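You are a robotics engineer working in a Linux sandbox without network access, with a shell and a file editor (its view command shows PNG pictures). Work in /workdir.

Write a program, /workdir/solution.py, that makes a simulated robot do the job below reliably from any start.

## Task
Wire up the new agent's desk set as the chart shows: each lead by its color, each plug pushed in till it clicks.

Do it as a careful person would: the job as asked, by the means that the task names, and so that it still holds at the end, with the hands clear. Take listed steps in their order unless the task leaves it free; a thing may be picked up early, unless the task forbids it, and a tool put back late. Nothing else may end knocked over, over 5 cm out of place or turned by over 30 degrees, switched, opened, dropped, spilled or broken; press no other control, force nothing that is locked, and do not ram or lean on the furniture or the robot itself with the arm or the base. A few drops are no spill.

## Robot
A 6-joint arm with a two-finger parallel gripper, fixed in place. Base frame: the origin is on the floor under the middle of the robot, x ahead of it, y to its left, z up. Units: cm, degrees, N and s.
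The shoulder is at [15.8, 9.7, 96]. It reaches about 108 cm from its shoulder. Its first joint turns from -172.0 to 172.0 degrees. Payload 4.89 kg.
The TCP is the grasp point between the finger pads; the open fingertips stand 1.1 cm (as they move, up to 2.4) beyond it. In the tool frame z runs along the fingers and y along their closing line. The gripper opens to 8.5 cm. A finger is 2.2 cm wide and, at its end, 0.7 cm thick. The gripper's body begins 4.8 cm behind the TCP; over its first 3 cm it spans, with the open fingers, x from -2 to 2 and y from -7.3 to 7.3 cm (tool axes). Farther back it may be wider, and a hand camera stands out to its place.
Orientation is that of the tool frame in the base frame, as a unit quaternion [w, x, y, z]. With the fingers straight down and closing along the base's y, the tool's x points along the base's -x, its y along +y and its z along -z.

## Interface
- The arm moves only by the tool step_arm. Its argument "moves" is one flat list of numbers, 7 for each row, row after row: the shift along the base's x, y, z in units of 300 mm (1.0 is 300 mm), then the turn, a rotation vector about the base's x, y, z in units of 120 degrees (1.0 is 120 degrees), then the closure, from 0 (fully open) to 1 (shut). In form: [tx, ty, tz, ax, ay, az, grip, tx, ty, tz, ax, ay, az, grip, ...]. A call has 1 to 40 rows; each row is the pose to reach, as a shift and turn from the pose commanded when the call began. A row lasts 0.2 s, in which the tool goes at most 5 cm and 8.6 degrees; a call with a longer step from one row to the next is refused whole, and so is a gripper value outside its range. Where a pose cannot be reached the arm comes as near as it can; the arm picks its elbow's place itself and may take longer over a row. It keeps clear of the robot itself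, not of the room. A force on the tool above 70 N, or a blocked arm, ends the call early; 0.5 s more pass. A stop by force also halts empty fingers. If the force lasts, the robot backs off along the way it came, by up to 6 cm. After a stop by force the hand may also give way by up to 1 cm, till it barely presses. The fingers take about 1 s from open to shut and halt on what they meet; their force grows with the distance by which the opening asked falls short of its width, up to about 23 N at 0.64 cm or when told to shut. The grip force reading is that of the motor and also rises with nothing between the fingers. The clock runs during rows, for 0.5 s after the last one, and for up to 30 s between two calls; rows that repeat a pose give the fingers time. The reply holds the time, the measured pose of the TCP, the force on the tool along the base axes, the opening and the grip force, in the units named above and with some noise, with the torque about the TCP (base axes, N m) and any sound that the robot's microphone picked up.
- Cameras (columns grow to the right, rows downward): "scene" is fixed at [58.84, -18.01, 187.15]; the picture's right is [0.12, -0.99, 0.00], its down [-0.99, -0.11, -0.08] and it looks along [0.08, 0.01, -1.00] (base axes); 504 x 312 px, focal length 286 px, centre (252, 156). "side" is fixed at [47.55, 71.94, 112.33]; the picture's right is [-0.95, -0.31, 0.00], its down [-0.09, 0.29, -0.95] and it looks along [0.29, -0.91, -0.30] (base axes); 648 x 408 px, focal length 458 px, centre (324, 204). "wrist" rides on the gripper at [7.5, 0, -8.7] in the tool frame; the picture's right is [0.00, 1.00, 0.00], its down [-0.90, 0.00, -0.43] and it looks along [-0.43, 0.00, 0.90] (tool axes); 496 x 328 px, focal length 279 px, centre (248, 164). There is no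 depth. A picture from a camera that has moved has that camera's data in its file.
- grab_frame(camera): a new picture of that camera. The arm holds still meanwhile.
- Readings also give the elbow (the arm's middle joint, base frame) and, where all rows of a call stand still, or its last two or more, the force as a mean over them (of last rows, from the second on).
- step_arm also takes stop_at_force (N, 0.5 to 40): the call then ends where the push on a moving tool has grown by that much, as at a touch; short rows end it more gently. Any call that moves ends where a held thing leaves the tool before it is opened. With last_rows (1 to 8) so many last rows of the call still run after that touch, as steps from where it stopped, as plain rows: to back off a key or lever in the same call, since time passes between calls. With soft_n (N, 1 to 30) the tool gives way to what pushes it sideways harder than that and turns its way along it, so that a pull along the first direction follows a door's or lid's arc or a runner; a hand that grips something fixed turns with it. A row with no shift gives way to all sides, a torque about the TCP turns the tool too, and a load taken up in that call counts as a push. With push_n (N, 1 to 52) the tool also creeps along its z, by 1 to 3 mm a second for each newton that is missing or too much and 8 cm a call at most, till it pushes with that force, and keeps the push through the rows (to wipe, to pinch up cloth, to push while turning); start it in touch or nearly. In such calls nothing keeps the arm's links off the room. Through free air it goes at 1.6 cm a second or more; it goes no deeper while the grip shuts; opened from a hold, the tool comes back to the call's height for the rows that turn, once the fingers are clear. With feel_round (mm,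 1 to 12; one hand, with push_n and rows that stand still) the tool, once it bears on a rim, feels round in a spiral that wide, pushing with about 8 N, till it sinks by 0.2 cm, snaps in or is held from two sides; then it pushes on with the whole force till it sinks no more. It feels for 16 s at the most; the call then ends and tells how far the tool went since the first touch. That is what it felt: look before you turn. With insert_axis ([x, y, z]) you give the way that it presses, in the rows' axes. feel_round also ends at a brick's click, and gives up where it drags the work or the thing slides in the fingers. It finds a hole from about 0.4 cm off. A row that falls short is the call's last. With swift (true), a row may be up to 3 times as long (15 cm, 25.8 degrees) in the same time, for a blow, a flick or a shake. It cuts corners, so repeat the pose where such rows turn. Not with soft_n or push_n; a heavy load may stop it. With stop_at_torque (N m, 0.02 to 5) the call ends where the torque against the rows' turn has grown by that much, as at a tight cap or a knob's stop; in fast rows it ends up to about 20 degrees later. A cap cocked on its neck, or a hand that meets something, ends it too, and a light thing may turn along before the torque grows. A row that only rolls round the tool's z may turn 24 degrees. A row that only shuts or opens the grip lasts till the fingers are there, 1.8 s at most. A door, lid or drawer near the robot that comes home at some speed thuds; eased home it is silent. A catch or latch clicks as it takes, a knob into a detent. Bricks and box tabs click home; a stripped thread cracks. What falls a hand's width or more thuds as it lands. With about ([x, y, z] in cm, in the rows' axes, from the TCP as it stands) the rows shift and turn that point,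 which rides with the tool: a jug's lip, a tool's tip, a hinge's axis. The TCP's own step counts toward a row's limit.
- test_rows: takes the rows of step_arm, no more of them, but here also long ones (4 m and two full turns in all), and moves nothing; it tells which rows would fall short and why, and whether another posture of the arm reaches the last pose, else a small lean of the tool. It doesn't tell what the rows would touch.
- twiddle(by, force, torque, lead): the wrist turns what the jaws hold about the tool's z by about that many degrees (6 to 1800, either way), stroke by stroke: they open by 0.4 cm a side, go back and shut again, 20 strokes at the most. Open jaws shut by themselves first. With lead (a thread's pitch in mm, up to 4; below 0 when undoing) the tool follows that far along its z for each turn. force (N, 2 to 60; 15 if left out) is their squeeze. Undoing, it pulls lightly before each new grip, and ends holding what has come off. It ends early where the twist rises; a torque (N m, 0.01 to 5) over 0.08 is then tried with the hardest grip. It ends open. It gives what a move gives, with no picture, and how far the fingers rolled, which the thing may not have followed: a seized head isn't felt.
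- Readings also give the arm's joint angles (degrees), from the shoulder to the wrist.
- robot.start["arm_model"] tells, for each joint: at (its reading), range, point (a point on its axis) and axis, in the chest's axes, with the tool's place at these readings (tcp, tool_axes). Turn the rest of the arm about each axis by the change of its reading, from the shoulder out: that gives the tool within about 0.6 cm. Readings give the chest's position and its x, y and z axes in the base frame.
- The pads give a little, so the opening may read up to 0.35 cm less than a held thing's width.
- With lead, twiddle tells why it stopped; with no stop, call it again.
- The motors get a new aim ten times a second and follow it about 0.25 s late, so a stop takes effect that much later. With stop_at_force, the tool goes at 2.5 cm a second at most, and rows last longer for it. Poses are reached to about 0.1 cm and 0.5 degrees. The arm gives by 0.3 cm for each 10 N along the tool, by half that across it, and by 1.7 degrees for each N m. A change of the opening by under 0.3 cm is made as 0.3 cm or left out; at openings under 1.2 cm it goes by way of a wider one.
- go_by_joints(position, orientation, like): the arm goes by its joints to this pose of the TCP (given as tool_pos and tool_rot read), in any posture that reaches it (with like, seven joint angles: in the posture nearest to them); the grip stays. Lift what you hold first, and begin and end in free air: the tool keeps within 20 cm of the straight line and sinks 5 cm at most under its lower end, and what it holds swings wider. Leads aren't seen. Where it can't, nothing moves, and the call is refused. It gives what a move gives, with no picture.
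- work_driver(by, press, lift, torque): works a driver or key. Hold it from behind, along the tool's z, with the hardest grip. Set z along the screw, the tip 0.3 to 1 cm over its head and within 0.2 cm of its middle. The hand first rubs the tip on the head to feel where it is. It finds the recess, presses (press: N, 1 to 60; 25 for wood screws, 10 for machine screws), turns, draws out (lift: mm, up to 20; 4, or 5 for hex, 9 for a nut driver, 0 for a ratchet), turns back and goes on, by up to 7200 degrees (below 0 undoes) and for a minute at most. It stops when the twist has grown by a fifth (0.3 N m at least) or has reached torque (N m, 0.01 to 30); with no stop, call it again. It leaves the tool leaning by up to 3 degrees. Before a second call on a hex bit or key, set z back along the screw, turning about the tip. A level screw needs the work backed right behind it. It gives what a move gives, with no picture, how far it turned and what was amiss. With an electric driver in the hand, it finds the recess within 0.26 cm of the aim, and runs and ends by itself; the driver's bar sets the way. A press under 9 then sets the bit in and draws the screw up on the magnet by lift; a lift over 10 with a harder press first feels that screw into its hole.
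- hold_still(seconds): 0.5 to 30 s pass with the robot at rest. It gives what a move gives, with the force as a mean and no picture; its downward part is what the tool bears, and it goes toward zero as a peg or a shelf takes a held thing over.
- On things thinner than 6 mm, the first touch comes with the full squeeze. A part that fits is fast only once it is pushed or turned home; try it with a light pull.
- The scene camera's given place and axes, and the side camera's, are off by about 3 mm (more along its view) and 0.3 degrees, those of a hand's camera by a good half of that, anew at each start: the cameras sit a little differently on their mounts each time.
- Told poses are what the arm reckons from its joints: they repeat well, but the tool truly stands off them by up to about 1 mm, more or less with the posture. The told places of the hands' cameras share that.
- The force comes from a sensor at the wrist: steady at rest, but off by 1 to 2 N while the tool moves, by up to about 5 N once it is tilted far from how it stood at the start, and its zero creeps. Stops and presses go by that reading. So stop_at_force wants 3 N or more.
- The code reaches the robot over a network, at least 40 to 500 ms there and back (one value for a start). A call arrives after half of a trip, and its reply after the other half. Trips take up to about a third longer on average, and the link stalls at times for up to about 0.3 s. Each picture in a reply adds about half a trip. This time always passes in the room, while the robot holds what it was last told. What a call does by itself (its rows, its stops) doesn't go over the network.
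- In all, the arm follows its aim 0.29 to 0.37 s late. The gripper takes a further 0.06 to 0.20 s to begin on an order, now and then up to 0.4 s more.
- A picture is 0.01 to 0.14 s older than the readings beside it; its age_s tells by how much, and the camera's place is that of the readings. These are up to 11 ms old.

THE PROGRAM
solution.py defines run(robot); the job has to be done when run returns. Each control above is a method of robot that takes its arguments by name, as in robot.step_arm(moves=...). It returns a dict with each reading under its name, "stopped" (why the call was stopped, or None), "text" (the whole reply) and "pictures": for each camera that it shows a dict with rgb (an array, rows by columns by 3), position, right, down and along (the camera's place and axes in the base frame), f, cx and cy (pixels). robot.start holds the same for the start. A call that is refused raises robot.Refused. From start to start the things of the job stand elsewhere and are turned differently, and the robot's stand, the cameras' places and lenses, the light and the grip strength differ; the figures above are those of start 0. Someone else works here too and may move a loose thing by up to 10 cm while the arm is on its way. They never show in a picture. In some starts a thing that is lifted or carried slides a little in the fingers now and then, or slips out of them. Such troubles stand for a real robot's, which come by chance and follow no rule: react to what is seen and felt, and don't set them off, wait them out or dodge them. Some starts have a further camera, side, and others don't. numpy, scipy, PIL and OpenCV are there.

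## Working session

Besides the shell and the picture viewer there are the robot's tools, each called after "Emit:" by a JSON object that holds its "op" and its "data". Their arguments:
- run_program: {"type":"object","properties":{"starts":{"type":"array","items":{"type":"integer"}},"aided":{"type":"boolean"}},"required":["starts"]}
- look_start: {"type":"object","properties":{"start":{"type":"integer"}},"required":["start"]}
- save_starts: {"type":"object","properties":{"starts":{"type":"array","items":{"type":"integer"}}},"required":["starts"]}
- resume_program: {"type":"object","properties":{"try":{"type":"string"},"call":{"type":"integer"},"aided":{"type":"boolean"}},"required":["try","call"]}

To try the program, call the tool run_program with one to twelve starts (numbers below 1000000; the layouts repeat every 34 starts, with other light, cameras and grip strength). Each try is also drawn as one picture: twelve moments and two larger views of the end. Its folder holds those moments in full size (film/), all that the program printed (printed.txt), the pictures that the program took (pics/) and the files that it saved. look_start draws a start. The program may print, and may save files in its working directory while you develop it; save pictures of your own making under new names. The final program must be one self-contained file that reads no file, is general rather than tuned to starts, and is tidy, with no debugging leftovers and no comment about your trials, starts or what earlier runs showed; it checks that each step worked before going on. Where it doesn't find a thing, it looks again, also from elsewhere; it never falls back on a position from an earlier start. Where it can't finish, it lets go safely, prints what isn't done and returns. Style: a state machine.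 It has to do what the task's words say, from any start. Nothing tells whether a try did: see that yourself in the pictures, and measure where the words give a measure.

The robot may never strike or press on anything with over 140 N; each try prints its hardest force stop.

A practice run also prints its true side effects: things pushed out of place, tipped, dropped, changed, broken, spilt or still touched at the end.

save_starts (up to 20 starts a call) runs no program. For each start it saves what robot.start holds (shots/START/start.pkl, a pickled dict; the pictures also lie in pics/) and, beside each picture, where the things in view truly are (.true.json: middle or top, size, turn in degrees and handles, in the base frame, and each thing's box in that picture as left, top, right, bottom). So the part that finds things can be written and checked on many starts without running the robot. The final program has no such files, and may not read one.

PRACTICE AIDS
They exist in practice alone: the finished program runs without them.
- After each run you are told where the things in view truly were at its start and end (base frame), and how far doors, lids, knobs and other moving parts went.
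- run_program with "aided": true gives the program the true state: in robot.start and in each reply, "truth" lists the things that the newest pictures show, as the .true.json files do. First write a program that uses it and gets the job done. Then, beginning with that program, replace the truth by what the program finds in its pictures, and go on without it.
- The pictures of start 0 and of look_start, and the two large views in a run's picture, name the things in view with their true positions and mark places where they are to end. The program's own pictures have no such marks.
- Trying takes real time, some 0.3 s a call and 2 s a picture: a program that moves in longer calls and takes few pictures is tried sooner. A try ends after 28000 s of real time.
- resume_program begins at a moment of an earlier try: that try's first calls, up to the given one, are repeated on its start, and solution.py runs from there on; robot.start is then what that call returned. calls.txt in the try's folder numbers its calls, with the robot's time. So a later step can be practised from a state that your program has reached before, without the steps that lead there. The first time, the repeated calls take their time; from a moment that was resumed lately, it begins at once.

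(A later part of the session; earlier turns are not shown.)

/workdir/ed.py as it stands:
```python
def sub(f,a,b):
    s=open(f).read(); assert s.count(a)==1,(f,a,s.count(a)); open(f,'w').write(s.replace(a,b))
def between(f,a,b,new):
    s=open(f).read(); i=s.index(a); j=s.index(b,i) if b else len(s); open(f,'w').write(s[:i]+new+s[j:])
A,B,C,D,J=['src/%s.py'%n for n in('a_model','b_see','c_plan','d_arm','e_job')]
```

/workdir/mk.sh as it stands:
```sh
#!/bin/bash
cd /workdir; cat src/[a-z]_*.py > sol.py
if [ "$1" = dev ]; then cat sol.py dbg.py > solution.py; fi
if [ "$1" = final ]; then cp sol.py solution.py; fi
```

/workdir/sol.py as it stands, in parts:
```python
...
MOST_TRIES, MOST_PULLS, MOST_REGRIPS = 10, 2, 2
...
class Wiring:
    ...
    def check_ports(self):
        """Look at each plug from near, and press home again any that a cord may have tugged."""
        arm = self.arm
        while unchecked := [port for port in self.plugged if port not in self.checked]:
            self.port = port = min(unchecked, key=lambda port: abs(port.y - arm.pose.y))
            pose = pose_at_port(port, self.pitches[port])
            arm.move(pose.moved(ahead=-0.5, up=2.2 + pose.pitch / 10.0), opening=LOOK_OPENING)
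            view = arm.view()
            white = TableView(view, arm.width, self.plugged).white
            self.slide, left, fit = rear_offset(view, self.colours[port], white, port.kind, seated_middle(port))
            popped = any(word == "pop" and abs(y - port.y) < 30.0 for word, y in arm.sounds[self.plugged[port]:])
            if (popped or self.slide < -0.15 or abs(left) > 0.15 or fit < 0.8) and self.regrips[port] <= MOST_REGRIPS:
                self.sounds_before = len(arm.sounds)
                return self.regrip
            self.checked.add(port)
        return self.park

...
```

```bash
cd /workdir && python ir.py 015; grep -n -A16 "inspect.*pur" runs/015_start104/printed.txt | cut -c1-170 | head -70; tail -22 runs/015_start104/printed.txt | cut -c1-150 | grep -v '^ *$'
```

```text
102 t=667 plugged 12  long surveys 0 | #30 gre(-19.9 41.3 85 f0.92) CORD
104 t=750 plugged 12  long surveys 0 | #19 ora(-9.5 -12.7 63 f0.85) CORD | #33 pur(-20.5 -36.4 -91 f0.91) CORD | #55 red(-20.7 24.2 -86 f0.91) CORD
105 t=716 plugged 12  long surveys 0 | #37 ora(-21.1 -20.6 0 f0.91) c1.5
106 t=845 plugged 12  long surveys 1 | #19 yel(-11.1 13.4 58 f0.86) CORD | #63 gre(-20.3 39.8 80 f0.93) CORD | #71 ora(-20.0 -21.1 22 f0.92) CORD | #81 blu(-18.7 -4.1 -5 f0.91) CORD
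107 t=675 plugged 12  long surveys 0 | #59 gre(-19.1 42.8 79 f0.92) c5.2 | #74 t655 REGRIP after check_ports
108 t=755 plugged 12  long surveys 0 | #29 gre(-19.4 41.6 67 f0.93) CORD | #29 gre(-19.4 41.6 67 f0.93) GRASPFAIL tipz 0.08 w 2.36  | #33 gre(-19.8 41.5 84 f0.93) CORD | #38 t298 REGRIP after press_home | #66 yel(-19.7 7.2 15 f0.86) CORD | #71 yel(-20.2 9.6 84 f0.92) CORD | #73 yel(-15.4 10.2 55 f0.89) c5.3
110 t=829 plugged 12  long surveys 0 | #24 rear y=42.0 0.68 0.00 fit 0.96 | #56 blu(-19.2 1.3 -26 f0.91) CORD | #56 blu(-19.2 1.3 -26 f0.91) GRASPFAIL tipz 0.08 w 2.41  | #58 blu(-19.2 1.3 -26 f0.92) CORD
111 t=944 plugged 12  long surveys 0 | #30 gre(-21.2 39.1 77 f0.92) CORD | #52 ora(-20.3 -19.7 84 f0.88) CORD | #65 yel(-19.2 8.0 10 f0.83) CORD | #70 yel(-20.2 10.0 85 f0.90) CORD | #72 yel(-15.3 9.7 51 f0.92) c5.3
114 t=718 plugged 12  long surveys 0 | #66 gre(-20.0 38.2 -19 f0.84) CORD
117 t=742 plugged 12  long surveys 0 | #44 rim x1
118 t=832 plugged 12  long surveys 0 | #24 gre(-19.4 34.0 23 f0.93) CORD | #54 stop (-8.74 -24.82 8.70) F (-0.20 0.20 0.20) w 0.0 7.0 the held thing left the t | #54 t593 RECOVER after carry | #65 pur(-2.6 -33.5 -4 f0.93) CORD | #67 pur(-2.6 -32.6 -4 f0.93) c1.8
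119 t=798 plugged 12  long surveys 2 | 
49:191 #28 inspect [0.4s] pur(-23.9 -27.4 19 f0.92) -> computer USB 1 grip (-24.69 -27.66 2.76 19.10 18.00) cord=False open 2.9 cost 0.0
50-      fingers 1.5 at z 0.13 -> z 0.13 w 1.68 F (0.11 0.68 1.26)
51-      fingers 0.0 at z 0.13 -> z 0.13 w 1.68 F (0.06 0.48 1.17)
52-200 #28 grasp [0.0s] tipz 0.13 w 1.68 
53-      rear y=-14.5 0.16 0.00 fit 0.96
54-214 #29 carry [0.2s] seat (-2.29 -14.46 5.62 0.00 17.72) w 1.68
55-      call (-3.75 -14.46 5.66) F (0.10 0.10 0.60) w 1.68 8.0  
56-      call (-2.69 -14.45 5.60) F (-9.50 -0.01 0.38) w 1.68 13.0  
57-219 #29 find_hole [0.0s] 
58-      call (-2.17 -14.45 5.61) F (-14.62 1.39 0.76) w 1.68 9.40006263300674  snap
59-      call (-2.19 -14.45 5.60) F (-5.30 0.50 -0.60) w 1.68 None  
60-222 #29 press_home [0.0s] 
61-226 #29 release [0.0s] 
62-234 #32 survey [1.8s] red(-8.1 28.7 -14 f0.89) red(-9.5 22.8 -13 f0.88) yel(-8.8 10.5 36 f0.87) yel(-5.3 5.7 35 f0.86) gre(-10.3 40.4 -29 f0.83) gre(-7.4 45.6 -30 f0.7
63-234 #32 choose [0.6s] pur(-20.5 -36.4 -90 f0.88) -> light USB then inspect
64:240 #33 inspect [0.4s] pur(-20.5 -36.4 -91 f0.91) -> light USB grip (-20.49 -32.24 2.60 -90.51 6.00) cord=True open 1.6 cost 4.4
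65-      call (-20.47 -32.23 2.42) F (-0.80 -0.80 0.50) w 1.59 4.0 stopped in row 7: the force on the tool changed by as much as was aske 
66-      fingers 0.0 at z -0.01 -> z 0.00 w 0.32 F (-0.72 -0.75 0.09)
67-248 #33 grasp [0.0s] tipz 0.00 w 0.32 
68-251 #33 draw_out [0.0s] 
69-269 #33 lay_down [0.4s] 
70-277 #36 survey [1.8s] red(-8.1 28.7 -14 f0.89) red(-9.5 22.8 -13 f0.87) yel(-8.9 10.5 36 f0.87) yel(-5.3 5.6 34 f0.86) gre(-10.3 40.4 -29 f0.83) gre(-7.4 45.6 -30 f0.8
71-277 #36 choose [0.6s] pur(-19.4 -36.4 -19 f0.85) -> light USB then inspect
72:283 #37 inspect [0.4s] pur(-19.4 -36.4 -19 f0.91) -> light USB grip (-20.24 -36.12 2.76 -19.35 18.00) cord=False open 2.9 cost 0.0
73-      fingers 1.5 at z 0.11 -> z 0.12 w 1.68 F (0.61 -0.33 0.95)
74-      fingers 0.0 at z 0.12 -> z 0.13 w 1.68 F (0.72 -0.41 0.94)
75-293 #37 grasp [0.0s] tipz 0.13 w 1.68 
76-      rear y=-28.2 -0.04 0.00 fit 0.94
77-305 #38 carry [0.2s] seat (-2.34 -28.26 5.62 0.00 18.11) w 1.68
78-      call (-3.63 -28.25 5.64) F (0.20 0.00 0.70) w 1.68 8.0  
79-      call (-2.69 -28.30 5.62) F (-7.80 0.58 0.09) w 1.68 13.0  
80-309 #38 find_hole [0.0s] 
81-      call (-2.15 -28.30 5.58) F (-9.64 0.29 -0.11) w 1.68 10.999648520117244  snap
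82-      call (-2.15 -28.30 5.58) F (-7.90 0.20 -0.30) w 1.68 None  
83-312 #38 press_home [0.0s] 
84-316 #38 release [0.0s] 
85-322 #40 survey [1.1s] red(-8.0 28.6 -13 f0.89) red(-9.4 22.8 -13 f0.88) yel(-8.8 10.5 36 f0.87) yel(-5.3 5.7 35 f0.85) gre(-10.3 40.3 -29 f0.82) gre(-7.4 45.6 -28 f0.7
86-322 #40 choose [0.5s] gre(-10.3 40.3 -29 f0.82) -> phone AMP then make_room
87-      call (-20.92 28.46 2.34) F (0.10 -0.30 0.50) w 0.0 4.0 stopped in row 8: the force on the tool changed by as much as was aske 
88-340 #40 make_room [0.0s] red(-8.0 28.6 -13 f0.89) red(-9.4 22.8 -13 f0.88) end (-38.06 29.58) survey
      call (-2.31 9.05 5.42) F (-8.20 -0.00 1.80) w 1.48 None  
722 #72 press_home [0.0s] 
725 #72 release [0.0s] 
725 #72 survey [0.0s] 
      rear y=9.0 0.00 0.04 fit 0.94
      rear y=15.0 0.12 0.04 fit 0.97
      rear y=21.0 0.04 0.00 fit 0.96
      rear y=28.8 0.08 0.00 fit 0.96
      rear y=34.2 0.04 0.00 fit 0.93
      rear y=42.0 0.04 0.04 fit 0.96
      rear y=0.0 0.12 0.04 fit 0.97
      rear y=-8.5 0.04 0.04 fit 0.95
      rear y=-14.5 0.00 -0.12 fit 0.95
      rear y=-20.5 0.12 -0.08 fit 0.95
      rear y=-28.3 0.12 0.04 fit 0.96
      rear y=-36.7 0.08 0.00 fit 0.96
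746 #84 check_ports [2.0s] 
750 #84 park [0.0s] 
All twelve plugs have clicked home.
750 #84 report [0.0s] 
SUMMARY t=750 plugged 12 {'make_room': 3, 'inspect': 15, 'grasp': 15, 'draw_out': 3, 'carry': 12, 'find_hole': 12, 'lay_down': 3} []
```

View /workdir/runs/015_start104/film.png

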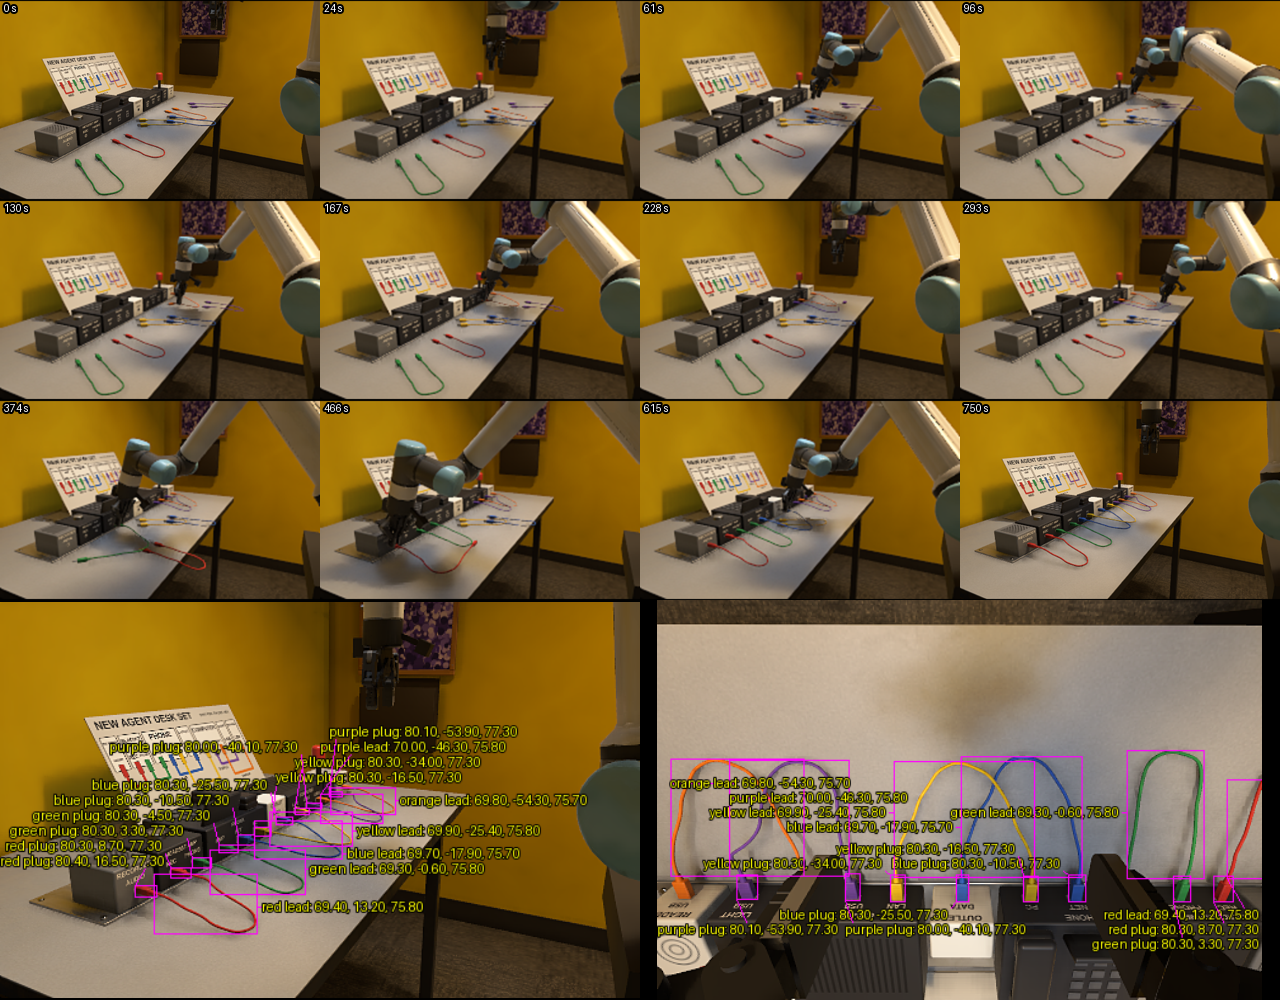

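```bash
cd /workdir && python - <<'E'
import glob,re,collections
S=collections.Counter(); L=collections.Counter(); odd=[]
for f in sorted(glob.glob('runs/01[245]_start*/printed.txt')):
    lines=open(f).read().split('\n'); buf=[]
    for l in lines:
        m=re.match(r'\s+rear y=(\S+) (\S+) (\S+) fit (\S+)',l)
        if m: buf.append(tuple(map(float,m.groups())))
        elif re.match(r'\d+ #\d+ ',l):
            if ' check_ports ' in l:
                for y,s,a,fit in buf:
                    S[round(s,2)]+=1; L[round(a,2)]+=1
                    if abs(a)>0.09 or s<-0.06 or fit<0.85: odd.append((f[5:17],y,s,a,fit))
            buf=[]
print(sorted(S.items())); print(sorted(L.items()))
for o in odd: print(o)
E
ls runs/015_start104; sed -n '/#7[0-9] /,$p' runs/015_start107/printed.txt | cut -c1-150 | grep -v '^ *$' | tail -32
```

```text
[(-0.64, 1), (-0.12, 1), (-0.08, 9), (-0.04, 16), (0.0, 57), (0.04, 107), (0.08, 145), (0.12, 75), (0.16, 22), (0.2, 3), (0.24, 2)]
[(-0.56, 1), (-0.16, 1), (-0.12, 1), (-0.08, 17), (-0.04, 85), (0.0, 196), (0.04, 115), (0.08, 13), (0.12, 4), (0.16, 3), (0.2, 1), (0.32, 1)]
('012_start47/', -8.5, 0.0, 0.12, 0.95)
('012_start47/', 15.0, -0.64, -0.56, 0.94)
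('012_start47/', 28.8, -0.08, -0.04, 0.95)
('012_start49/', -28.3, -0.08, 0.0, 0.96)
('012_start55/', 9.0, 0.0, 0.32, 0.91)
('012_start55/', 42.0, 0.08, -0.16, 0.92)
('012_start55/', 9.0, 0.0, 0.2, 0.91)
('012_start55/', 9.0, 0.0, 0.16, 0.91)
('012_start55/', -8.5, 0.04, 0.16, 0.93)
('012_start56/', 9.0, -0.08, 0.04, 0.94)
('012_start61/', 34.2, -0.12, 0.08, 0.93)
('014_start79/', 9.0, -0.08, -0.08, 0.94)
('014_start82/', 9.0, -0.08, 0.04, 0.93)
('014_start89/', 34.2, -0.04, 0.12, 0.94)
('014_start89/', 28.8, -0.08, 0.12, 0.94)
('014_start89/', 21.0, -0.08, 0.08, 0.95)
('014_start89/', 42.0, 0.0, 0.12, 0.96)
('015_start104', -14.5, 0.0, -0.12, 0.95)
('015_start107', 15.0, 0.04, 0.16, 0.96)
('015_start107', 34.2, -0.08, 0.04, 0.94)
('015_start119', -36.7, -0.08, 0.04, 0.96)
calls.txt
film
film.png
log.pkl
pics
printed.txt
solution.py
649 #74 check_ports [1.4s] 
The plug in the phone NET port is not surely home; pressing it again.
      call (-2.98 15.04 8.94) F (-0.20 -0.34 -0.11) w 3.48 None  
      call (-2.47 14.97 4.96) F (-0.70 -0.10 0.90) w 3.48 5.0  
      call (-2.48 15.01 4.96) F (-0.70 1.09 0.89) w 1.52 None  
      fingers 0.0 at z 2.31 -> z 2.31 w 1.52 F (-0.70 1.09 0.89)
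655 #74 regrip [0.0s] 
      call (-2.45 14.99 4.99) F (-16.15 2.67 3.14) w 1.52 19.00098497056142  
      call (-2.44 14.99 5.00) F (-21.00 2.61 3.88) w 1.52 8.552289761918887  
      call (-2.45 14.99 4.98) F (-7.50 2.71 1.20) w 1.52 None  
660 #74 press_home [0.0s] 
663 #74 release [0.0s] 
663 #74 survey [0.0s] 
      rear y=15.0 0.08 0.04 fit 0.96
      rear y=21.0 0.00 0.04 fit 0.95
      rear y=28.8 0.04 0.04 fit 0.95
      rear y=34.2 -0.08 0.04 fit 0.94
      rear y=42.0 -0.04 0.04 fit 0.96
671 #79 check_ports [0.9s] 
675 #79 park [0.0s] 
All twelve plugs have clicked home.
675 #79 report [0.0s] 
SUMMARY t=675 plugged 12 {'make_room': 3, 'inspect': 12, 'grasp': 12, 'carry': 12, 'find_hole': 12, 'regrip': 1} []
```

```bash
cd /workdir && python - <<'E'
from ed import *
sub(J,'''            if (popped or self.slide < -0.15 or abs(left) > 0.15 or fit < 0.8) and self.regrips[port] <= MOST_REGRIPS:
''','''            askew = abs(left) > 0.1 + 0.05 * self.regrips[port]
            if (popped or askew or self.slide < -0.15 or fit < 0.8) and self.regrips[port] <= MOST_REGRIPS:
''')
E
./mk.sh dev; python -c "import solution"; rm -rf src_015; cp -r src src_015
```

```text
(no output)
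```

Emit:
{"op": "run_program", "data": {"starts": [120,125,126,127,128,129,130,131,132,133,123,154]}}

```text
start 120: the program ran to its end; ended at 758 s after 434 calls; force stops 0; side effects: none; picture: runs/016_start120/film.png
truly, at the start (base frame, cm): red lead middle [62.3, 7.7, 74.3]; red plug middle [73.3, 11.4, 74.5], turned -87.0 degrees; red plug middle [73.6, 5.4, 74.5], turned -87.0 degrees; green lead middle [59.8, 19.7, 74.3]; green plug middle [68.4, 27.6, 74.5], turned -63.0 degrees; green plug middle [71.2, 22.2, 74.5], turned -63.0 degrees; blue lead middle [56.9, -19.9, 74.4]; blue plug middle [67.7, -15.8, 74.6], turned -84.0 degrees; blue plug middle [68.3, -21.8, 74.7], turned -85.0 degrees; yellow lead middle [67.1, -23.4, 74.3]; yellow plug middle [75.7, -15.6, 74.6], turned -63.0 degrees; yellow plug middle [78.4, -21.0, 74.6], turned -63.0 degrees; purple lead middle [53.8, -37.6, 74.3]; purple plug middle [64.8, -40.2, 74.5], turned -119.0 degrees; purple plug middle [61.9, -45.5, 74.5], turned -119.0 degrees; orange lead middle [66.1, -38.2, 74.3]
truly, at the end (base frame, cm): red lead middle [69.3, 22.6, 75.8]; red plug middle [80.4, 26.5, 77.3], turned -90.0 degrees; red plug middle [80.4, 18.7, 77.3], turned -90.0 degrees; green lead middle [69.4, 8.7, 75.8]; green plug middle [80.4, 13.3, 77.3], turned -90.0 degrees; green plug middle [80.3, 5.5, 77.3], turned -90.0 degrees; blue lead middle [69.7, -8.1, 75.7]; blue plug middle [80.3, -0.5, 77.3], turned -90.0 degrees; blue plug middle [80.3, -15.5, 77.3], turned -90.0 degrees; yellow lead middle [69.9, -15.2, 75.8]; yellow plug middle [80.3, -6.6, 77.3], turned -90.0 degrees; yellow plug middle [80.3, -24.0, 77.3], turned -90.0 degrees; purple lead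 middle [69.8, -36.6, 75.7]; purple plug middle [80.1, -30.1, 77.3], turned -90.0 degrees; purple plug middle [80.1, -43.9, 77.3], turned -90.0 degrees; orange lead middle [69.8, -44.2, 75.8]
                                                                                                                                                                                                                                                                                                                                                                                                                                                                                                                                                                                                                                                                                                                                                                                                                                                                                                                                                                                                                                                                                                                                                                                                                                                                                                                                                                                                                                                                                                                                                                                                                                                                                                                                                                                                                                                                                                                                                                                                                                                                                                                                                                                                                                                                                                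                                                                                                                                                 
SUMMARY t=758 plugged 12 {'make_room': 3, 'inspect': 14, 'grasp': 14, 'draw_out': 2, 'carry': 12, 'find_hole': 12, 'regrip': 1, 'lay_down': 2} []

start 125: the program ran to its end; ended at 681 s after 400 calls; force stops 0; side effects: none; picture: runs/016_start125/film.png
truly, at the start (base frame, cm): red lead middle [65.9, -12.2, 74.3]; red plug middle [77.3, -10.0, 74.5], turned -94.0 degrees; red plug middle [76.9, -16.0, 74.5], turned -94.0 degrees; green lead middle [57.1, 0.6, 74.3]; green plug middle [68.6, 0.2, 74.5], turned -107.0 degrees; green plug middle [66.9, -5.6, 74.5], turned -107.0 degrees; blue lead middle [65.6, -42.2, 74.3]; blue plug middle [74.4, -34.8, 74.6], turned -65.0 degrees; blue plug middle [77.0, -40.2, 74.6], turned -65.0 degrees; yellow lead middle [65.0, -29.6, 74.3]; yellow plug middle [74.7, -23.3, 74.6], turned -72.0 degrees; yellow plug middle [76.5, -29.0, 74.6], turned -72.0 degrees; purple lead middle [52.7, -53.7, 74.3]; purple plug middle [64.1, -54.6, 74.5], turned -110.0 degrees; purple plug middle [62.0, -60.2, 74.5], turned -110.0 degrees; orange lead middle [61.8, -52.3, 74.3]
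truly, at the end (base frame, cm): red lead middle [69.3, 2.6, 75.7]; red plug middle [80.3, 6.5, 77.3], turned -90.0 degrees; red plug middle [80.3, -1.3, 77.3], turned -90.0 degrees; green lead middle [69.6, -12.1, 75.7]; green plug middle [80.3, -6.7, 77.3], turned -90.0 degrees; green plug middle [80.3, -14.5, 77.3], turned -90.0 degrees; blue lead middle [69.7, -27.9, 75.7]; blue plug middle [80.3, -20.5, 77.3], turned -90.0 degrees; blue plug middle [80.3, -35.5, 77.3], turned -90.0 degrees; yellow lead middle [69.9, -35.3, 75.8]; yellow plug middle [80.3, -26.5, 77.3], turned -90.0 degrees; yellow plug middle [80.3, -44.0, 77.3], turned -90.0 degrees; purple lead middle [69.7, -56.6, 75.8]; purple plug middle [80.1, -50.0, 77.3], turned -90.0 degrees; purple plug middle [80.1, -63.8, 77.3], turned -90.0 degrees; orange lead middle [69.9, -64.5, 75.6]
                                                                                                                                                                                                                                                                                                                                                                                                                                                                                                                                                                                                                                                                                                                                                                                                                                                                                                                                                                                                                                                                                                                                                                                                                                                                                                                                                                                                                                                                                                                                                                                         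                                                                                                                                                                                                                                                                                                                                                                                                                                                                                                                                                                                                                                                                                                                                                                                                                                                                     
SUMMARY t=681 plugged 12 {'make_room': 2, 'inspect': 13, 'grasp': 13, 'draw_out': 1, 'carry': 12, 'find_hole': 12, 'lay_down': 1} []

start 126: the program ran to its end; ended at 699 s after 413 calls; force stops 0; side effects: none; picture: runs/016_start126/film.png
truly, at the start (base frame, cm): red lead middle [64.4, 12.1, 74.3]; red plug middle [76.0, 13.0, 74.5], turned -101.0 degrees; red plug middle [74.9, 7.1, 74.5], turned -101.0 degrees; green lead middle [66.3, 31.4, 74.3]; green plug middle [77.3, 27.7, 74.5], turned -123.0 degrees; green plug middle [74.0, 22.7, 74.5], turned -123.0 degrees; blue lead middle [55.7, -20.9, 74.3]; blue plug middle [64.8, -13.8, 74.6], turned -67.0 degrees; blue plug middle [67.2, -19.4, 74.6], turned -67.0 degrees; yellow lead middle [63.9, -5.8, 74.3]; yellow plug middle [73.5, 0.7, 74.6], turned -71.0 degrees; yellow plug middle [75.4, -5.0, 74.6], turned -71.0 degrees; purple lead middle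 [60.7, -49.1, 74.3]; purple plug middle [72.1, -48.6, 74.5], turned -103.0 degrees; purple plug middle [70.7, -54.4, 74.5], turned -103.0 degrees; orange lead middle [65.2, -34.5, 74.3]
truly, at the end (base frame, cm): red lead middle [69.5, 23.9, 75.7]; red plug middle [80.3, 26.5, 77.3], turned -90.0 degrees; red plug middle [80.3, 18.7, 77.3], turned -90.0 degrees; green lead middle [69.3, 9.4, 75.8]; green plug middle [80.3, 13.3, 77.3], turned -90.0 degrees; green plug middle [80.3, 5.5, 77.3], turned -90.0 degrees; blue lead middle [69.7, -8.0, 75.8]; blue plug middle [80.3, -0.5, 77.3], turned -90.0 degrees; blue plug middle [80.3, -15.5, 77.3], turned -90.0 degrees; yellow lead middle [70.0, -15.3, 75.7]; yellow plug middle [80.3, -6.5, 77.3], turned -90.0 degrees; yellow plug middle [80.3, -24.0, 77.3], turned -90.0 degrees; purple lead middle [69.6, -36.9, 75.8]; purple plug middle [80.1, -30.0, 77.3], turned -90.0 degrees; purple plug middle [80.1, -43.8, 77.3], turned -90.0 degrees; orange lead middle [69.8, -44.1, 75.7]
                                                                                                                                                                                                                                                                                                                                                                                                                                                                                                                                                                                                                                                                                                                                                                                                                                                                                                                                                                                                                                                                                                                                                                                                                                                                                                                                                                                                   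                                                                                                                                                                                                                                                                                                                                                                                                                                                                                                                                                                                                                                                                                                                                                                                                                                                                                                                                                                                                                                                                                         
SUMMARY t=699 plugged 12 {'make_room': 3, 'inspect': 12, 'grasp': 12, 'carry': 12, 'find_hole': 12} []

start 127: the program ran to its end; ended at 868 s after 434 calls; force stops 0; side effects: none; picture: runs/016_start127/film.png
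truly, at the start (base frame, cm): red lead middle [58.6, -13.9, 74.3]; red plug middle [68.4, -8.1, 74.5], turned -74.0 degrees; red plug middle [70.4, -13.7, 74.5], turned -81.0 degrees; green lead middle [48.3, -3.8, 74.3]; green plug middle [59.1, 0.3, 74.5], turned -84.0 degrees; green plug middle [59.8, -5.6, 74.5], turned -84.0 degrees; blue lead middle [47.9, -31.8, 74.3]; blue plug middle [58.6, -27.5, 74.6], turned -80.0 degrees; blue plug middle [59.3, -33.2, 74.6], turned -84.0 degrees; yellow lead middle [54.3, -24.6, 74.3]; yellow plug middle [64.2, -21.1, 74.6], turned -87.0 degrees; yellow plug middle [66.5, -26.9, 74.6], turned -97.0 degrees; purple lead middle [51.8, -65.2, 74.3]; purple plug middle [63.1, -64.3, 74.5], turned -101.0 degrees; purple plug middle [62.0, -70.2, 74.5], turned -101.0 degrees; orange lead middle [57.4, -39.8, 74.3]
truly, at the end (base frame, cm): red lead middle [64.3, 2.6, 75.8]; red plug middle [75.4, 6.5, 77.3], turned -90.0 degrees; red plug middle [75.3, -1.3, 77.3], turned -90.0 degrees; green lead middle [64.5, -11.8, 75.7]; green plug middle [75.3, -6.7, 77.3], turned -90.0 degrees; green plug middle [75.3, -14.5, 77.3], turned -90.0 degrees; blue lead middle [64.8, -27.4, 75.8]; blue plug middle [75.3, -20.5, 77.3], turned -90.0 degrees; blue plug middle [75.3, -35.5, 77.3], turned -90.0 degrees; yellow lead middle [65.0, -35.2, 75.7]; yellow plug middle [75.3, -26.6, 77.3], turned -90.0 degrees; yellow plug middle [75.3, -44.0, 77.3], turned -90.0 degrees; purple lead middle [64.5, -56.9, 75.7]; purple plug middle [75.1, -50.1, 77.3], turned -90.0 degrees; purple plug middle [75.1, -63.8, 77.2], turned -90.0 degrees; orange lead middle [64.8, -64.1, 75.7]
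                                                                                                                                                                                                                                                                                                                                                                                                                                                                                                                                                                                                                                                                                                                                                                                                                                                                                                                                                                                                                                                                                                                                                                                                                                                                                                                                                                                                                                                                                                                                                                                                                                                                                                                                                                                                                                                                                                                                                                                                                                                                                                                                                                                                                                                                                                                                                                                                                                                              
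SUMMARY t=868 plugged 12 {'make_room': 3, 'inspect': 13, 'grasp': 13, 'draw_out': 1, 'carry': 12, 'find_hole': 13, 'lay_down': 1} []

start 128: the program ran to its end; ended at 674 s after 418 calls; force stops 0; side effects: none; picture: runs/016_start128/film.png
truly, at the start (base frame, cm): red lead middle [63.7, -6.8, 74.3]; red plug middle [73.5, -0.6, 74.5], turned -73.0 degrees; red plug middle [75.3, -6.3, 74.5], turned -73.0 degrees; green lead middle [60.0, 7.5, 74.3]; green plug middle [71.2, 10.5, 74.5], turned -90.0 degrees; green plug middle [71.1, 4.5, 74.5], turned -90.0 degrees; blue lead middle [66.0, -31.6, 74.3]; blue plug middle [77.3, -34.2, 74.6], turned -118.0 degrees; blue plug middle [74.5, -39.5, 74.6], turned -118.0 degrees; yellow lead middle [60.1, -19.0, 74.3]; yellow plug middle [71.3, -16.2, 74.6], turned -91.0 degrees; yellow plug middle [71.2, -22.2, 74.6], turned -91.0 degrees; purple lead middle [64.5, -62.4, 74.3]; purple plug middle [74.6, -58.9, 74.5], turned -89.0 degrees; purple plug middle [76.2, -64.7, 74.5], turned -93.0 degrees; orange lead middle [56.5, -51.4, 74.3]
truly, at the end (base frame, cm): red lead middle [69.3, 7.5, 75.8]; red plug middle [80.3, 11.5, 77.3], turned -90.0 degrees; red plug middle [80.4, 3.7, 77.3], turned -90.0 degrees; green lead middle [69.5, -5.9, 75.8]; green plug middle [80.3, -1.7, 77.3], turned -90.0 degrees; green plug middle [80.3, -9.5, 77.3], turned -90.0 degrees; blue lead middle [69.7, -22.9, 75.7]; blue plug middle [80.3, -15.5, 77.3], turned -90.0 degrees; blue plug middle [80.3, -30.5, 77.3], turned -90.0 degrees; yellow lead middle [69.9, -30.3, 75.8]; yellow plug middle [80.3, -21.5, 77.3], turned -90.0 degrees; yellow plug middle [80.3, -39.0, 77.3], turned -90.0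 degrees; purple lead middle [69.6, -51.9, 75.8]; purple plug middle [80.1, -45.0, 77.3], turned -90.0 degrees; purple plug middle [80.1, -58.8, 77.3], turned -90.0 degrees; orange lead middle [69.8, -59.1, 76.0]
                                                                                                                                                                                                                                                                                                                                                                                                                                                                                                                                                                                                                                                                                                                                                                                                                                                                                                                                                                                                                                                                                                                                                                                                                                                                                                                                                                                                                                                                                                                                                                                                                                                                                                                                                                                                                                                                                                                                                                                                                                                                                                                                                                                                                                                                           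                                                                                                                                                                                   
SUMMARY t=674 plugged 12 {'make_room': 3, 'inspect': 13, 'grasp': 13, 'draw_out': 1, 'carry': 12, 'find_hole': 12, 'lay_down': 1} []

start 129: the program ran to its end; ended at 755 s after 413 calls; force stops 0; side effects: none; picture: runs/016_start129/film.png
truly, at the start (base frame, cm): red lead middle [53.8, 9.0, 74.3]; red plug middle [65.0, 11.8, 74.5], turned -91.0 degrees; red plug middle [64.9, 5.8, 74.5], turned -91.0 degrees; green lead middle [51.6, 26.2, 74.3]; green plug middle [63.1, 27.3, 74.5], turned -100.0 degrees; green plug middle [62.1, 21.3, 74.5], turned -100.0 degrees; blue lead middle [59.9, -16.2, 74.5]; blue plug middle [71.2, -13.5, 74.6], turned -91.0 degrees; blue plug middle [70.9, -19.5, 74.7], turned -91.0 degrees; yellow lead middle [54.9, 0.3, 74.3]; yellow plug middle [66.4, -1.0, 74.6], turned -112.0 degrees; yellow plug middle [64.2, -6.6, 74.6], turned -112.0 degrees; purple lead middle [54.7, -48.2, 74.3]; purple plug middle [63.9, -41.5, 74.5], turned -69.0 degrees; purple plug middle [66.0, -47.1, 74.5], turned -69.0 degrees; orange lead middle [60.4, -22.6, 74.3]
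truly, at the end (base frame, cm): red lead middle [64.3, 22.7, 75.8]; red plug middle [75.3, 26.5, 77.3], turned -90.0 degrees; red plug middle [75.3, 18.7, 77.3], turned -90.0 degrees; green lead middle [64.3, 9.3, 75.8]; green plug middle [75.4, 13.3, 77.3], turned -90.0 degrees; green plug middle [75.3, 5.5, 77.3], turned -90.0 degrees; blue lead middle [64.7, -8.0, 75.7]; blue plug middle [75.3, -0.5, 77.3], turned -90.0 degrees; blue plug middle [75.3, -15.5, 77.3], turned -90.0 degrees; yellow lead middle [64.9, -15.3, 75.8]; yellow plug middle [75.3, -6.5, 77.3], turned -90.0 degrees; yellow plug middle [75.3, -24.0, 77.3], turned -90.0 degrees; purple lead middle [64.6, -36.9, 75.8]; purple plug middle [75.1, -30.0, 77.3], turned -90.0 degrees; purple plug middle [75.1, -43.8, 77.3], turned -90.0 degrees; orange lead middle [64.8, -44.1, 75.8]
                                                                                                                                                                                                                                                                                                                                                                                                                                                                                                                                                                                                                                                                                                                                                                                                                                                                                                                                                                                                                                                                                                                                                                                                                                                                                                                                                                                                                                                                                                                                                                                              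                                                                                                                                                                                                                                                                                                                                                                                                                                                                                                                                                                                                                                                                                                                                                                                                                                                                                              
SUMMARY t=755 plugged 12 {'make_room': 3, 'inspect': 12, 'grasp': 12, 'carry': 12, 'find_hole': 12} []

start 130: the program ran to its end; ended at 662 s after 367 calls; force stops 0; side effects: none; picture: runs/016_start130/film.png
truly, at the start (base frame, cm): red lead middle [66.6, 0.5, 74.3]; red plug middle [78.1, -1.1, 74.5], turned -113.0 degrees; red plug middle [75.8, -6.6, 74.5], turned -113.0 degrees; green lead middle [63.6, 23.8, 74.3]; green plug middle [74.4, 19.5, 74.5], turned -127.0 degrees; green plug middle [70.8, 14.7, 74.5], turned -127.0 degrees; blue lead middle [65.8, -27.5, 74.3]; blue plug middle [76.9, -30.7, 74.6], turned -121.0 degrees; blue plug middle [73.8, -35.8, 74.6], turned -121.0 degrees; yellow lead middle [60.3, -15.2, 74.3]; yellow plug middle [71.4, -18.1, 74.6], turned -120.0 degrees; yellow plug middle [68.5, -23.3, 74.6], turned -120.0 degrees; purple lead middle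 [57.4, -65.0, 74.3]; purple plug middle [65.9, -57.5, 74.5], turned -64.0 degrees; purple plug middle [68.5, -62.8, 74.5], turned -64.0 degrees; orange lead middle [51.4, -44.5, 74.2]
truly, at the end (base frame, cm): red lead middle [69.3, 12.4, 75.8]; red plug middle [80.4, 16.5, 77.3], turned -90.0 degrees; red plug middle [80.4, 8.7, 77.3], turned -90.0 degrees; green lead middle [69.3, -0.7, 75.8]; green plug middle [80.3, 3.3, 77.3], turned -90.0 degrees; green plug middle [80.3, -4.5, 77.3], turned -90.0 degrees; blue lead middle [69.7, -18.0, 75.7]; blue plug middle [80.3, -10.6, 77.3], turned -90.0 degrees; blue plug middle [80.3, -25.6, 77.3], turned -90.0 degrees; yellow lead middle [69.9, -25.3, 75.8]; yellow plug middle [80.3, -16.5, 77.3], turned -90.0 degrees; yellow plug middle [80.3, -34.0, 77.3], turned -90.0 degrees; purple lead middle [69.6, -46.9, 75.8]; purple plug middle [80.1, -40.0, 77.3], turned -90.0 degrees; purple plug middle [80.1, -53.8, 77.3], turned -90.0 degrees; orange lead middle [69.8, -54.1, 75.9]
                                                                                                                                                                                                                                                                                                                                                                                                                                                                                                                                                                                                                                                                                                                                                                                                                                                                                                                                                                                                                                                                                                                                                                                                                                                                                                                                                                                                  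                                                                                                                                                                                                                                                                                                                                                                                                                                                                                                                                                                                                                                                                                                                                                                                                                                                                                                                                                                                                                                                                                          
SUMMARY t=662 plugged 12 {'make_room': 2, 'inspect': 12, 'grasp': 12, 'carry': 12, 'find_hole': 12} []

start 131: the program ran to its end; ended at 893 s after 574 calls; force stops 0; side effects: none; picture: runs/016_start131/film.png
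truly, at the start (base frame, cm): red lead middle [56.7, -6.3, 74.3]; red plug middle [65.5, 1.2, 74.5], turned -65.0 degrees; red plug middle [68.1, -4.2, 74.5], turned -65.0 degrees; green lead middle [55.7, 14.0, 74.3]; green plug middle [67.2, 12.2, 74.5], turned -114.0 degrees; green plug middle [64.8, 6.7, 74.5], turned -114.0 degrees; blue lead middle [44.2, -24.7, 74.3]; blue plug middle [55.0, -20.4, 74.6], turned -82.0 degrees; blue plug middle [55.7, -27.2, 74.6], turned -88.0 degrees; yellow lead middle [57.1, -18.5, 74.3]; yellow plug middle [66.2, -11.3, 74.6], turned -67.0 degrees; yellow plug middle [68.5, -16.8, 74.6], turned -66.0 degrees; purple lead middle [52.4, -44.5, 74.3]; purple plug middle [63.6, -46.3, 74.5], turned -115.0 degrees; purple plug middle [61.1, -51.8, 74.5], turned -115.0 degrees; orange lead middle [55.4, -36.4, 74.3]
truly, at the end (base frame, cm): red lead middle [59.3, 17.5, 75.8]; red plug middle [70.4, 21.5, 77.3], turned -90.0 degrees; red plug middle [70.4, 13.7, 77.3], turned -90.0 degrees; green lead middle [59.4, 3.5, 75.8]; green plug middle [70.4, 8.3, 77.3], turned -90.0 degrees; green plug middle [70.3, 0.5, 77.3], turned -90.0 degrees; blue lead middle [59.7, -12.9, 75.9]; blue plug middle [70.3, -5.5, 77.3], turned -90.0 degrees; blue plug middle [70.3, -20.5, 77.3], turned -90.0 degrees; yellow lead middle [60.0, -20.1, 75.7]; yellow plug middle [70.3, -11.5, 77.3], turned -90.0 degrees; yellow plug middle [70.3, -29.0, 77.3], turned -90.0 degrees; purple lead middle [59.6, -41.8, 75.7]; purple plug middle [70.1, -35.0, 77.3], turned -90.0 degrees; purple plug middle [70.1, -48.8, 77.3], turned -90.0 degrees; orange lead middle [59.8, -49.1, 75.7]
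                                                                                                                                                                                                                                                                                                                                                                                                                                                                                                                                                                                                                                                                                                                                                                                                                                                                                                                                                                                                                                                                                                                                                                                                                                                                                                                                                                                                                                                                                                                                                                                                                                                                                                                                                                                                                                                                                                                                                                                                                                                                                                                                                                                                                                                                                                                                                                                                                                                 
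SUMMARY t=893 plugged 12 {'make_room': 4, 'inspect': 17, 'grasp': 17, 'draw_out': 5, 'carry': 12, 'find_hole': 12, 'regrip': 2, 'lay_down': 5} []

start 132: the program ran to its end; ended at 878 s after 482 calls; force stops 0; side effects: none; picture: runs/016_start132/film.png
truly, at the start (base frame, cm): red lead middle [60.2, -1.5, 74.3]; red plug middle [71.8, -1.4, 74.5], turned -104.0 degrees; red plug middle [70.3, -7.2, 74.5], turned -104.0 degrees; green lead middle [60.9, 11.7, 74.3]; green plug middle [70.9, 17.6, 74.5], turned -75.0 degrees; green plug middle [72.5, 11.8, 74.5], turned -75.0 degrees; blue lead middle [50.9, -22.3, 74.4]; blue plug middle [62.5, -22.7, 74.6], turned -107.0 degrees; blue plug middle [60.6, -28.5, 74.7], turned -107.0 degrees; yellow lead middle [61.4, -19.4, 74.3]; yellow plug middle [70.1, -16.7, 74.6], turned -60.0 degrees; yellow plug middle [73.1, -21.9, 74.6], turned -60.0 degrees; purple lead middle [57.7, -46.3, 74.3]; purple plug middle [69.0, -46.9, 74.5], turned -109.0 degrees; purple plug middle [67.1, -52.6, 74.5], turned -109.0 degrees; orange lead middle [56.6, -31.5, 74.3]
truly, at the end (base frame, cm): red lead middle [64.3, 17.6, 75.8]; red plug middle [75.4, 21.5, 77.3], turned -90.0 degrees; red plug middle [75.3, 13.7, 77.3], turned -90.0 degrees; green lead middle [64.4, 3.6, 75.7]; green plug middle [75.4, 8.3, 77.3], turned -90.0 degrees; green plug middle [75.3, 0.5, 77.3], turned -90.0 degrees; blue lead middle [64.7, -13.0, 75.8]; blue plug middle [75.3, -5.5, 77.3], turned -90.0 degrees; blue plug middle [75.3, -20.5, 77.3], turned -90.0 degrees; yellow lead middle [65.6, -18.3, 75.7]; yellow plug middle [75.3, -11.5, 77.3], turned -90.0 degrees; yellow plug middle [75.3, -29.0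, 77.3], turned -90.0 degrees; purple lead middle [64.6, -41.7, 75.8]; purple plug middle [75.1, -35.1, 77.3], turned -90.0 degrees; purple plug middle [75.1, -48.8, 77.3], turned -90.0 degrees; orange lead middle [64.8, -49.0, 75.8]
                                                                                                                                                                                                                                                                                                                                                                                                                                                                                                                                                                                                                                                                                                                                                                                                                                                                                                                                                                                                                                                                                                                                                                                                                                                                                                                                                                                                                                                                                                                                                                                                                                                                                                                                                                                                                                                                                                                                                                                                                                                                                                                                                                                                                                                      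                                                                                                                                                                                           
SUMMARY t=878 plugged 12 {'make_room': 3, 'inspect': 14, 'grasp': 14, 'draw_out': 2, 'carry': 12, 'find_hole': 12, 'regrip': 3, 'lay_down': 2} []

start 133: the program ran to its end; ended at 829 s after 498 calls; force stops 0; side effects: none; picture: runs/016_start133/film.png
truly, at the start (base frame, cm): red lead middle [60.4, -8.5, 74.3]; red plug middle [70.5, -2.7, 74.5], turned -75.0 degrees; red plug middle [72.0, -8.5, 74.5], turned -76.0 degrees; green lead middle [47.2, -1.8, 74.3]; green plug middle [57.8, 3.1, 74.5], turned -80.0 degrees; green plug middle [58.8, -2.9, 74.5], turned -80.0 degrees; blue lead middle [51.9, -26.2, 74.3]; blue plug middle [63.3, -24.2, 74.6], turned -95.0 degrees; blue plug middle [62.8, -30.2, 74.6], turned -95.0 degrees; yellow lead middle [60.7, -15.8, 74.5]; yellow plug middle [71.8, -13.3, 74.6], turned -94.0 degrees; yellow plug middle [71.9, -19.6, 74.6], turned -96.0 degrees; purple lead middle [47.8, -60.4, 74.3]; purple plug middle [55.6, -52.1, 74.5], turned -59.0 degrees; purple plug middle [58.7, -57.3, 74.5], turned -59.0 degrees; orange lead middle [56.2, -47.6, 74.3]
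truly, at the end (base frame, cm): red lead middle [64.3, 12.6, 75.7]; red plug middle [75.3, 16.5, 77.3], turned -90.0 degrees; red plug middle [75.3, 8.7, 77.3], turned -90.0 degrees; green lead middle [64.3, -0.7, 75.8]; green plug middle [75.3, 3.3, 77.3], turned -90.0 degrees; green plug middle [75.3, -4.5, 77.3], turned -90.0 degrees; blue lead middle [64.7, -17.9, 75.7]; blue plug middle [75.3, -10.5, 77.3], turned -90.0 degrees; blue plug middle [75.3, -25.5, 77.3], turned -90.0 degrees; yellow lead middle [65.0, -25.3, 75.7]; yellow plug middle [75.3, -16.5, 77.3], turned -90.0 degrees; yellow plug middle [75.3, -34.0, 77.3], turned -90.0 degrees; purple lead middle [64.6, -46.9, 75.8]; purple plug middle [75.1, -40.0, 77.3], turned -90.0 degrees; purple plug middle [75.1, -53.8, 77.3], turned -90.0 degrees; orange lead middle [64.8, -53.8, 75.6]
                                                                                                                                                                                                                                                                                                                                                                                                                                                                                                                                                                                                                                                                                                                                                                                                                                                                                                                                                                                                                                                                                                                                                                                                                                                                                                                                                                                                                                                                                                                                                                                           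                                                                                                                                                                                                                                                                                                                                                                                                                                                                                                                                                                                                                                                                                                                                                                                                                                                                   
SUMMARY t=829 plugged 12 {'make_room': 4, 'inspect': 14, 'grasp': 14, 'draw_out': 2, 'carry': 12, 'find_hole': 12, 'lay_down': 2} []

start 123: the program ran to its end; ended at 1139 s after 526 calls; force stops 0; side effects: none; picture: runs/016_start123/film.png
truly, at the start (base frame, cm): red lead middle [61.6, 1.3, 74.4]; red plug middle [73.7, 3.8, 74.5], turned -92.0 degrees; red plug middle [71.9, -2.0, 74.5], turned -91.0 degrees; green lead middle [50.8, 8.8, 74.3]; green plug middle [62.4, 8.7, 74.5], turned -105.0 degrees; green plug middle [60.8, 3.0, 74.6], turned -108.0 degrees; blue lead middle [62.0, -19.8, 74.3]; blue plug middle [73.3, -22.5, 74.6], turned -119.0 degrees; blue plug middle [70.4, -27.8, 74.6], turned -119.0 degrees; yellow lead middle [57.1, -4.9, 74.4]; yellow plug middle [67.8, -5.8, 74.7], turned -115.0 degrees; yellow plug middle [67.3, -11.7, 74.6], turned -112.0 degrees; purple lead middle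 [60.6, -57.0, 74.3]; purple plug middle [68.1, -48.4, 74.5], turned -56.0 degrees; purple plug middle [71.4, -53.3, 74.5], turned -56.0 degrees; orange lead middle [54.8, -42.5, 74.3]
truly, at the end (base frame, cm): red lead middle [64.9, 16.4, 75.9]; red plug middle [75.3, 21.5, 77.3], turned -90.0 degrees; red plug middle [75.3, 13.7, 77.3], turned -90.0 degrees; green lead middle [64.3, 4.6, 75.7]; green plug middle [75.3, 8.3, 77.3], turned -90.0 degrees; green plug middle [75.3, 0.5, 77.3], turned -90.0 degrees; blue lead middle [64.7, -13.0, 75.7]; blue plug middle [75.3, -5.5, 77.3], turned -90.0 degrees; blue plug middle [75.3, -20.5, 77.3], turned -90.0 degrees; yellow lead middle [65.3, -20.2, 75.9]; yellow plug middle [75.3, -11.5, 77.3], turned -90.0 degrees; yellow plug middle [75.3, -29.0, 77.3], turned -90.0 degrees; purple lead middle [64.6, -41.9, 75.7]; purple plug middle [75.1, -35.0, 77.3], turned -90.0 degrees; purple plug middle [75.1, -48.8, 77.3], turned -90.0 degrees; orange lead middle [64.9, -49.0, 75.8]
                                                                                                                                                                                                                                                                                                                                                                                                                                                                                                                                                                                                                                                                                                                                                                                                                                                                                                                                                                                                                                                                                                                                                                                                                                                                                                                                                                                                    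                                                                                                                                                                                                                                                                                                                                                                                                                                                                                                                                                                                                                                                                                                                                                                                                                                                                                                                                                                                                                                            
SUMMARY t=1139 plugged 12 {'make_room': 4, 'inspect': 15, 'grasp': 15, 'draw_out': 3, 'carry': 12, 'find_hole': 12, 'regrip': 4, 'lay_down': 3} []

start 154: the program ran to its end; ended at 802 s after 411 calls; force stops 0; side effects: none; picture: runs/016_start154/film.png
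truly, at the start (base frame, cm): red lead middle [62.3, 7.7, 74.3]; red plug middle [73.3, 11.4, 74.5], turned -87.0 degrees; red plug middle [73.6, 5.4, 74.5], turned -87.0 degrees; green lead middle [59.8, 19.7, 74.3]; green plug middle [68.4, 27.6, 74.5], turned -63.0 degrees; green plug middle [71.2, 22.2, 74.5], turned -63.0 degrees; blue lead middle [56.9, -19.9, 74.4]; blue plug middle [67.7, -15.8, 74.6], turned -84.0 degrees; blue plug middle [68.3, -21.8, 74.7], turned -85.0 degrees; yellow lead middle [67.1, -23.4, 74.3]; yellow plug middle [75.7, -15.6, 74.6], turned -63.0 degrees; yellow plug middle [78.4, -21.0, 74.6], turned -63.0 degrees; purple lead middle [53.8, -37.6, 74.3]; purple plug middle [64.8, -40.2, 74.5], turned -119.0 degrees; purple plug middle [61.9, -45.5, 74.5], turned -119.0 degrees; orange lead middle [66.1, -38.2, 74.3]
truly, at the end (base frame, cm): red lead middle [69.3, 22.7, 75.8]; red plug middle [80.4, 26.5, 77.3], turned -90.0 degrees; red plug middle [80.4, 18.7, 77.3], turned -90.0 degrees; green lead middle [69.3, 9.2, 75.8]; green plug middle [80.4, 13.3, 77.3], turned -90.0 degrees; green plug middle [80.4, 5.5, 77.3], turned -90.0 degrees; blue lead middle [69.7, -8.0, 75.7]; blue plug middle [80.3, -0.5, 77.3], turned -90.0 degrees; blue plug middle [80.3, -15.6, 77.3], turned -90.0 degrees; yellow lead middle [69.9, -15.2, 75.8]; yellow plug middle [80.3, -6.5, 77.3], turned -90.0 degrees; yellow plug middle [80.3, -24.0, 77.3], turned -90.0 degrees; purple lead middle [69.7, -36.5, 75.7]; purple plug middle [80.1, -30.1, 77.3], turned -90.0 degrees; purple plug middle [80.1, -43.8, 77.3], turned -90.0 degrees; orange lead middle [69.8, -44.2, 75.8]
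                                                                                                                                                                                                                                                                                                                                                                                                                                                                                                                                                                                                                                                                                                                                                                                                                                                                                                                                                                                                                                                                                                                                                                                                                                                                                                                                                                                                                                                                                                                                                                                                                                                                                                                                                                                                                                                                                                                                                                                                                                                                                                                                                                                                                                                                                                                                                                                                                                                              
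SUMMARY t=802 plugged 12 {'make_room': 3, 'inspect': 13, 'grasp': 13, 'draw_out': 1, 'carry': 12, 'find_hole': 12, 'lay_down': 1} []
```

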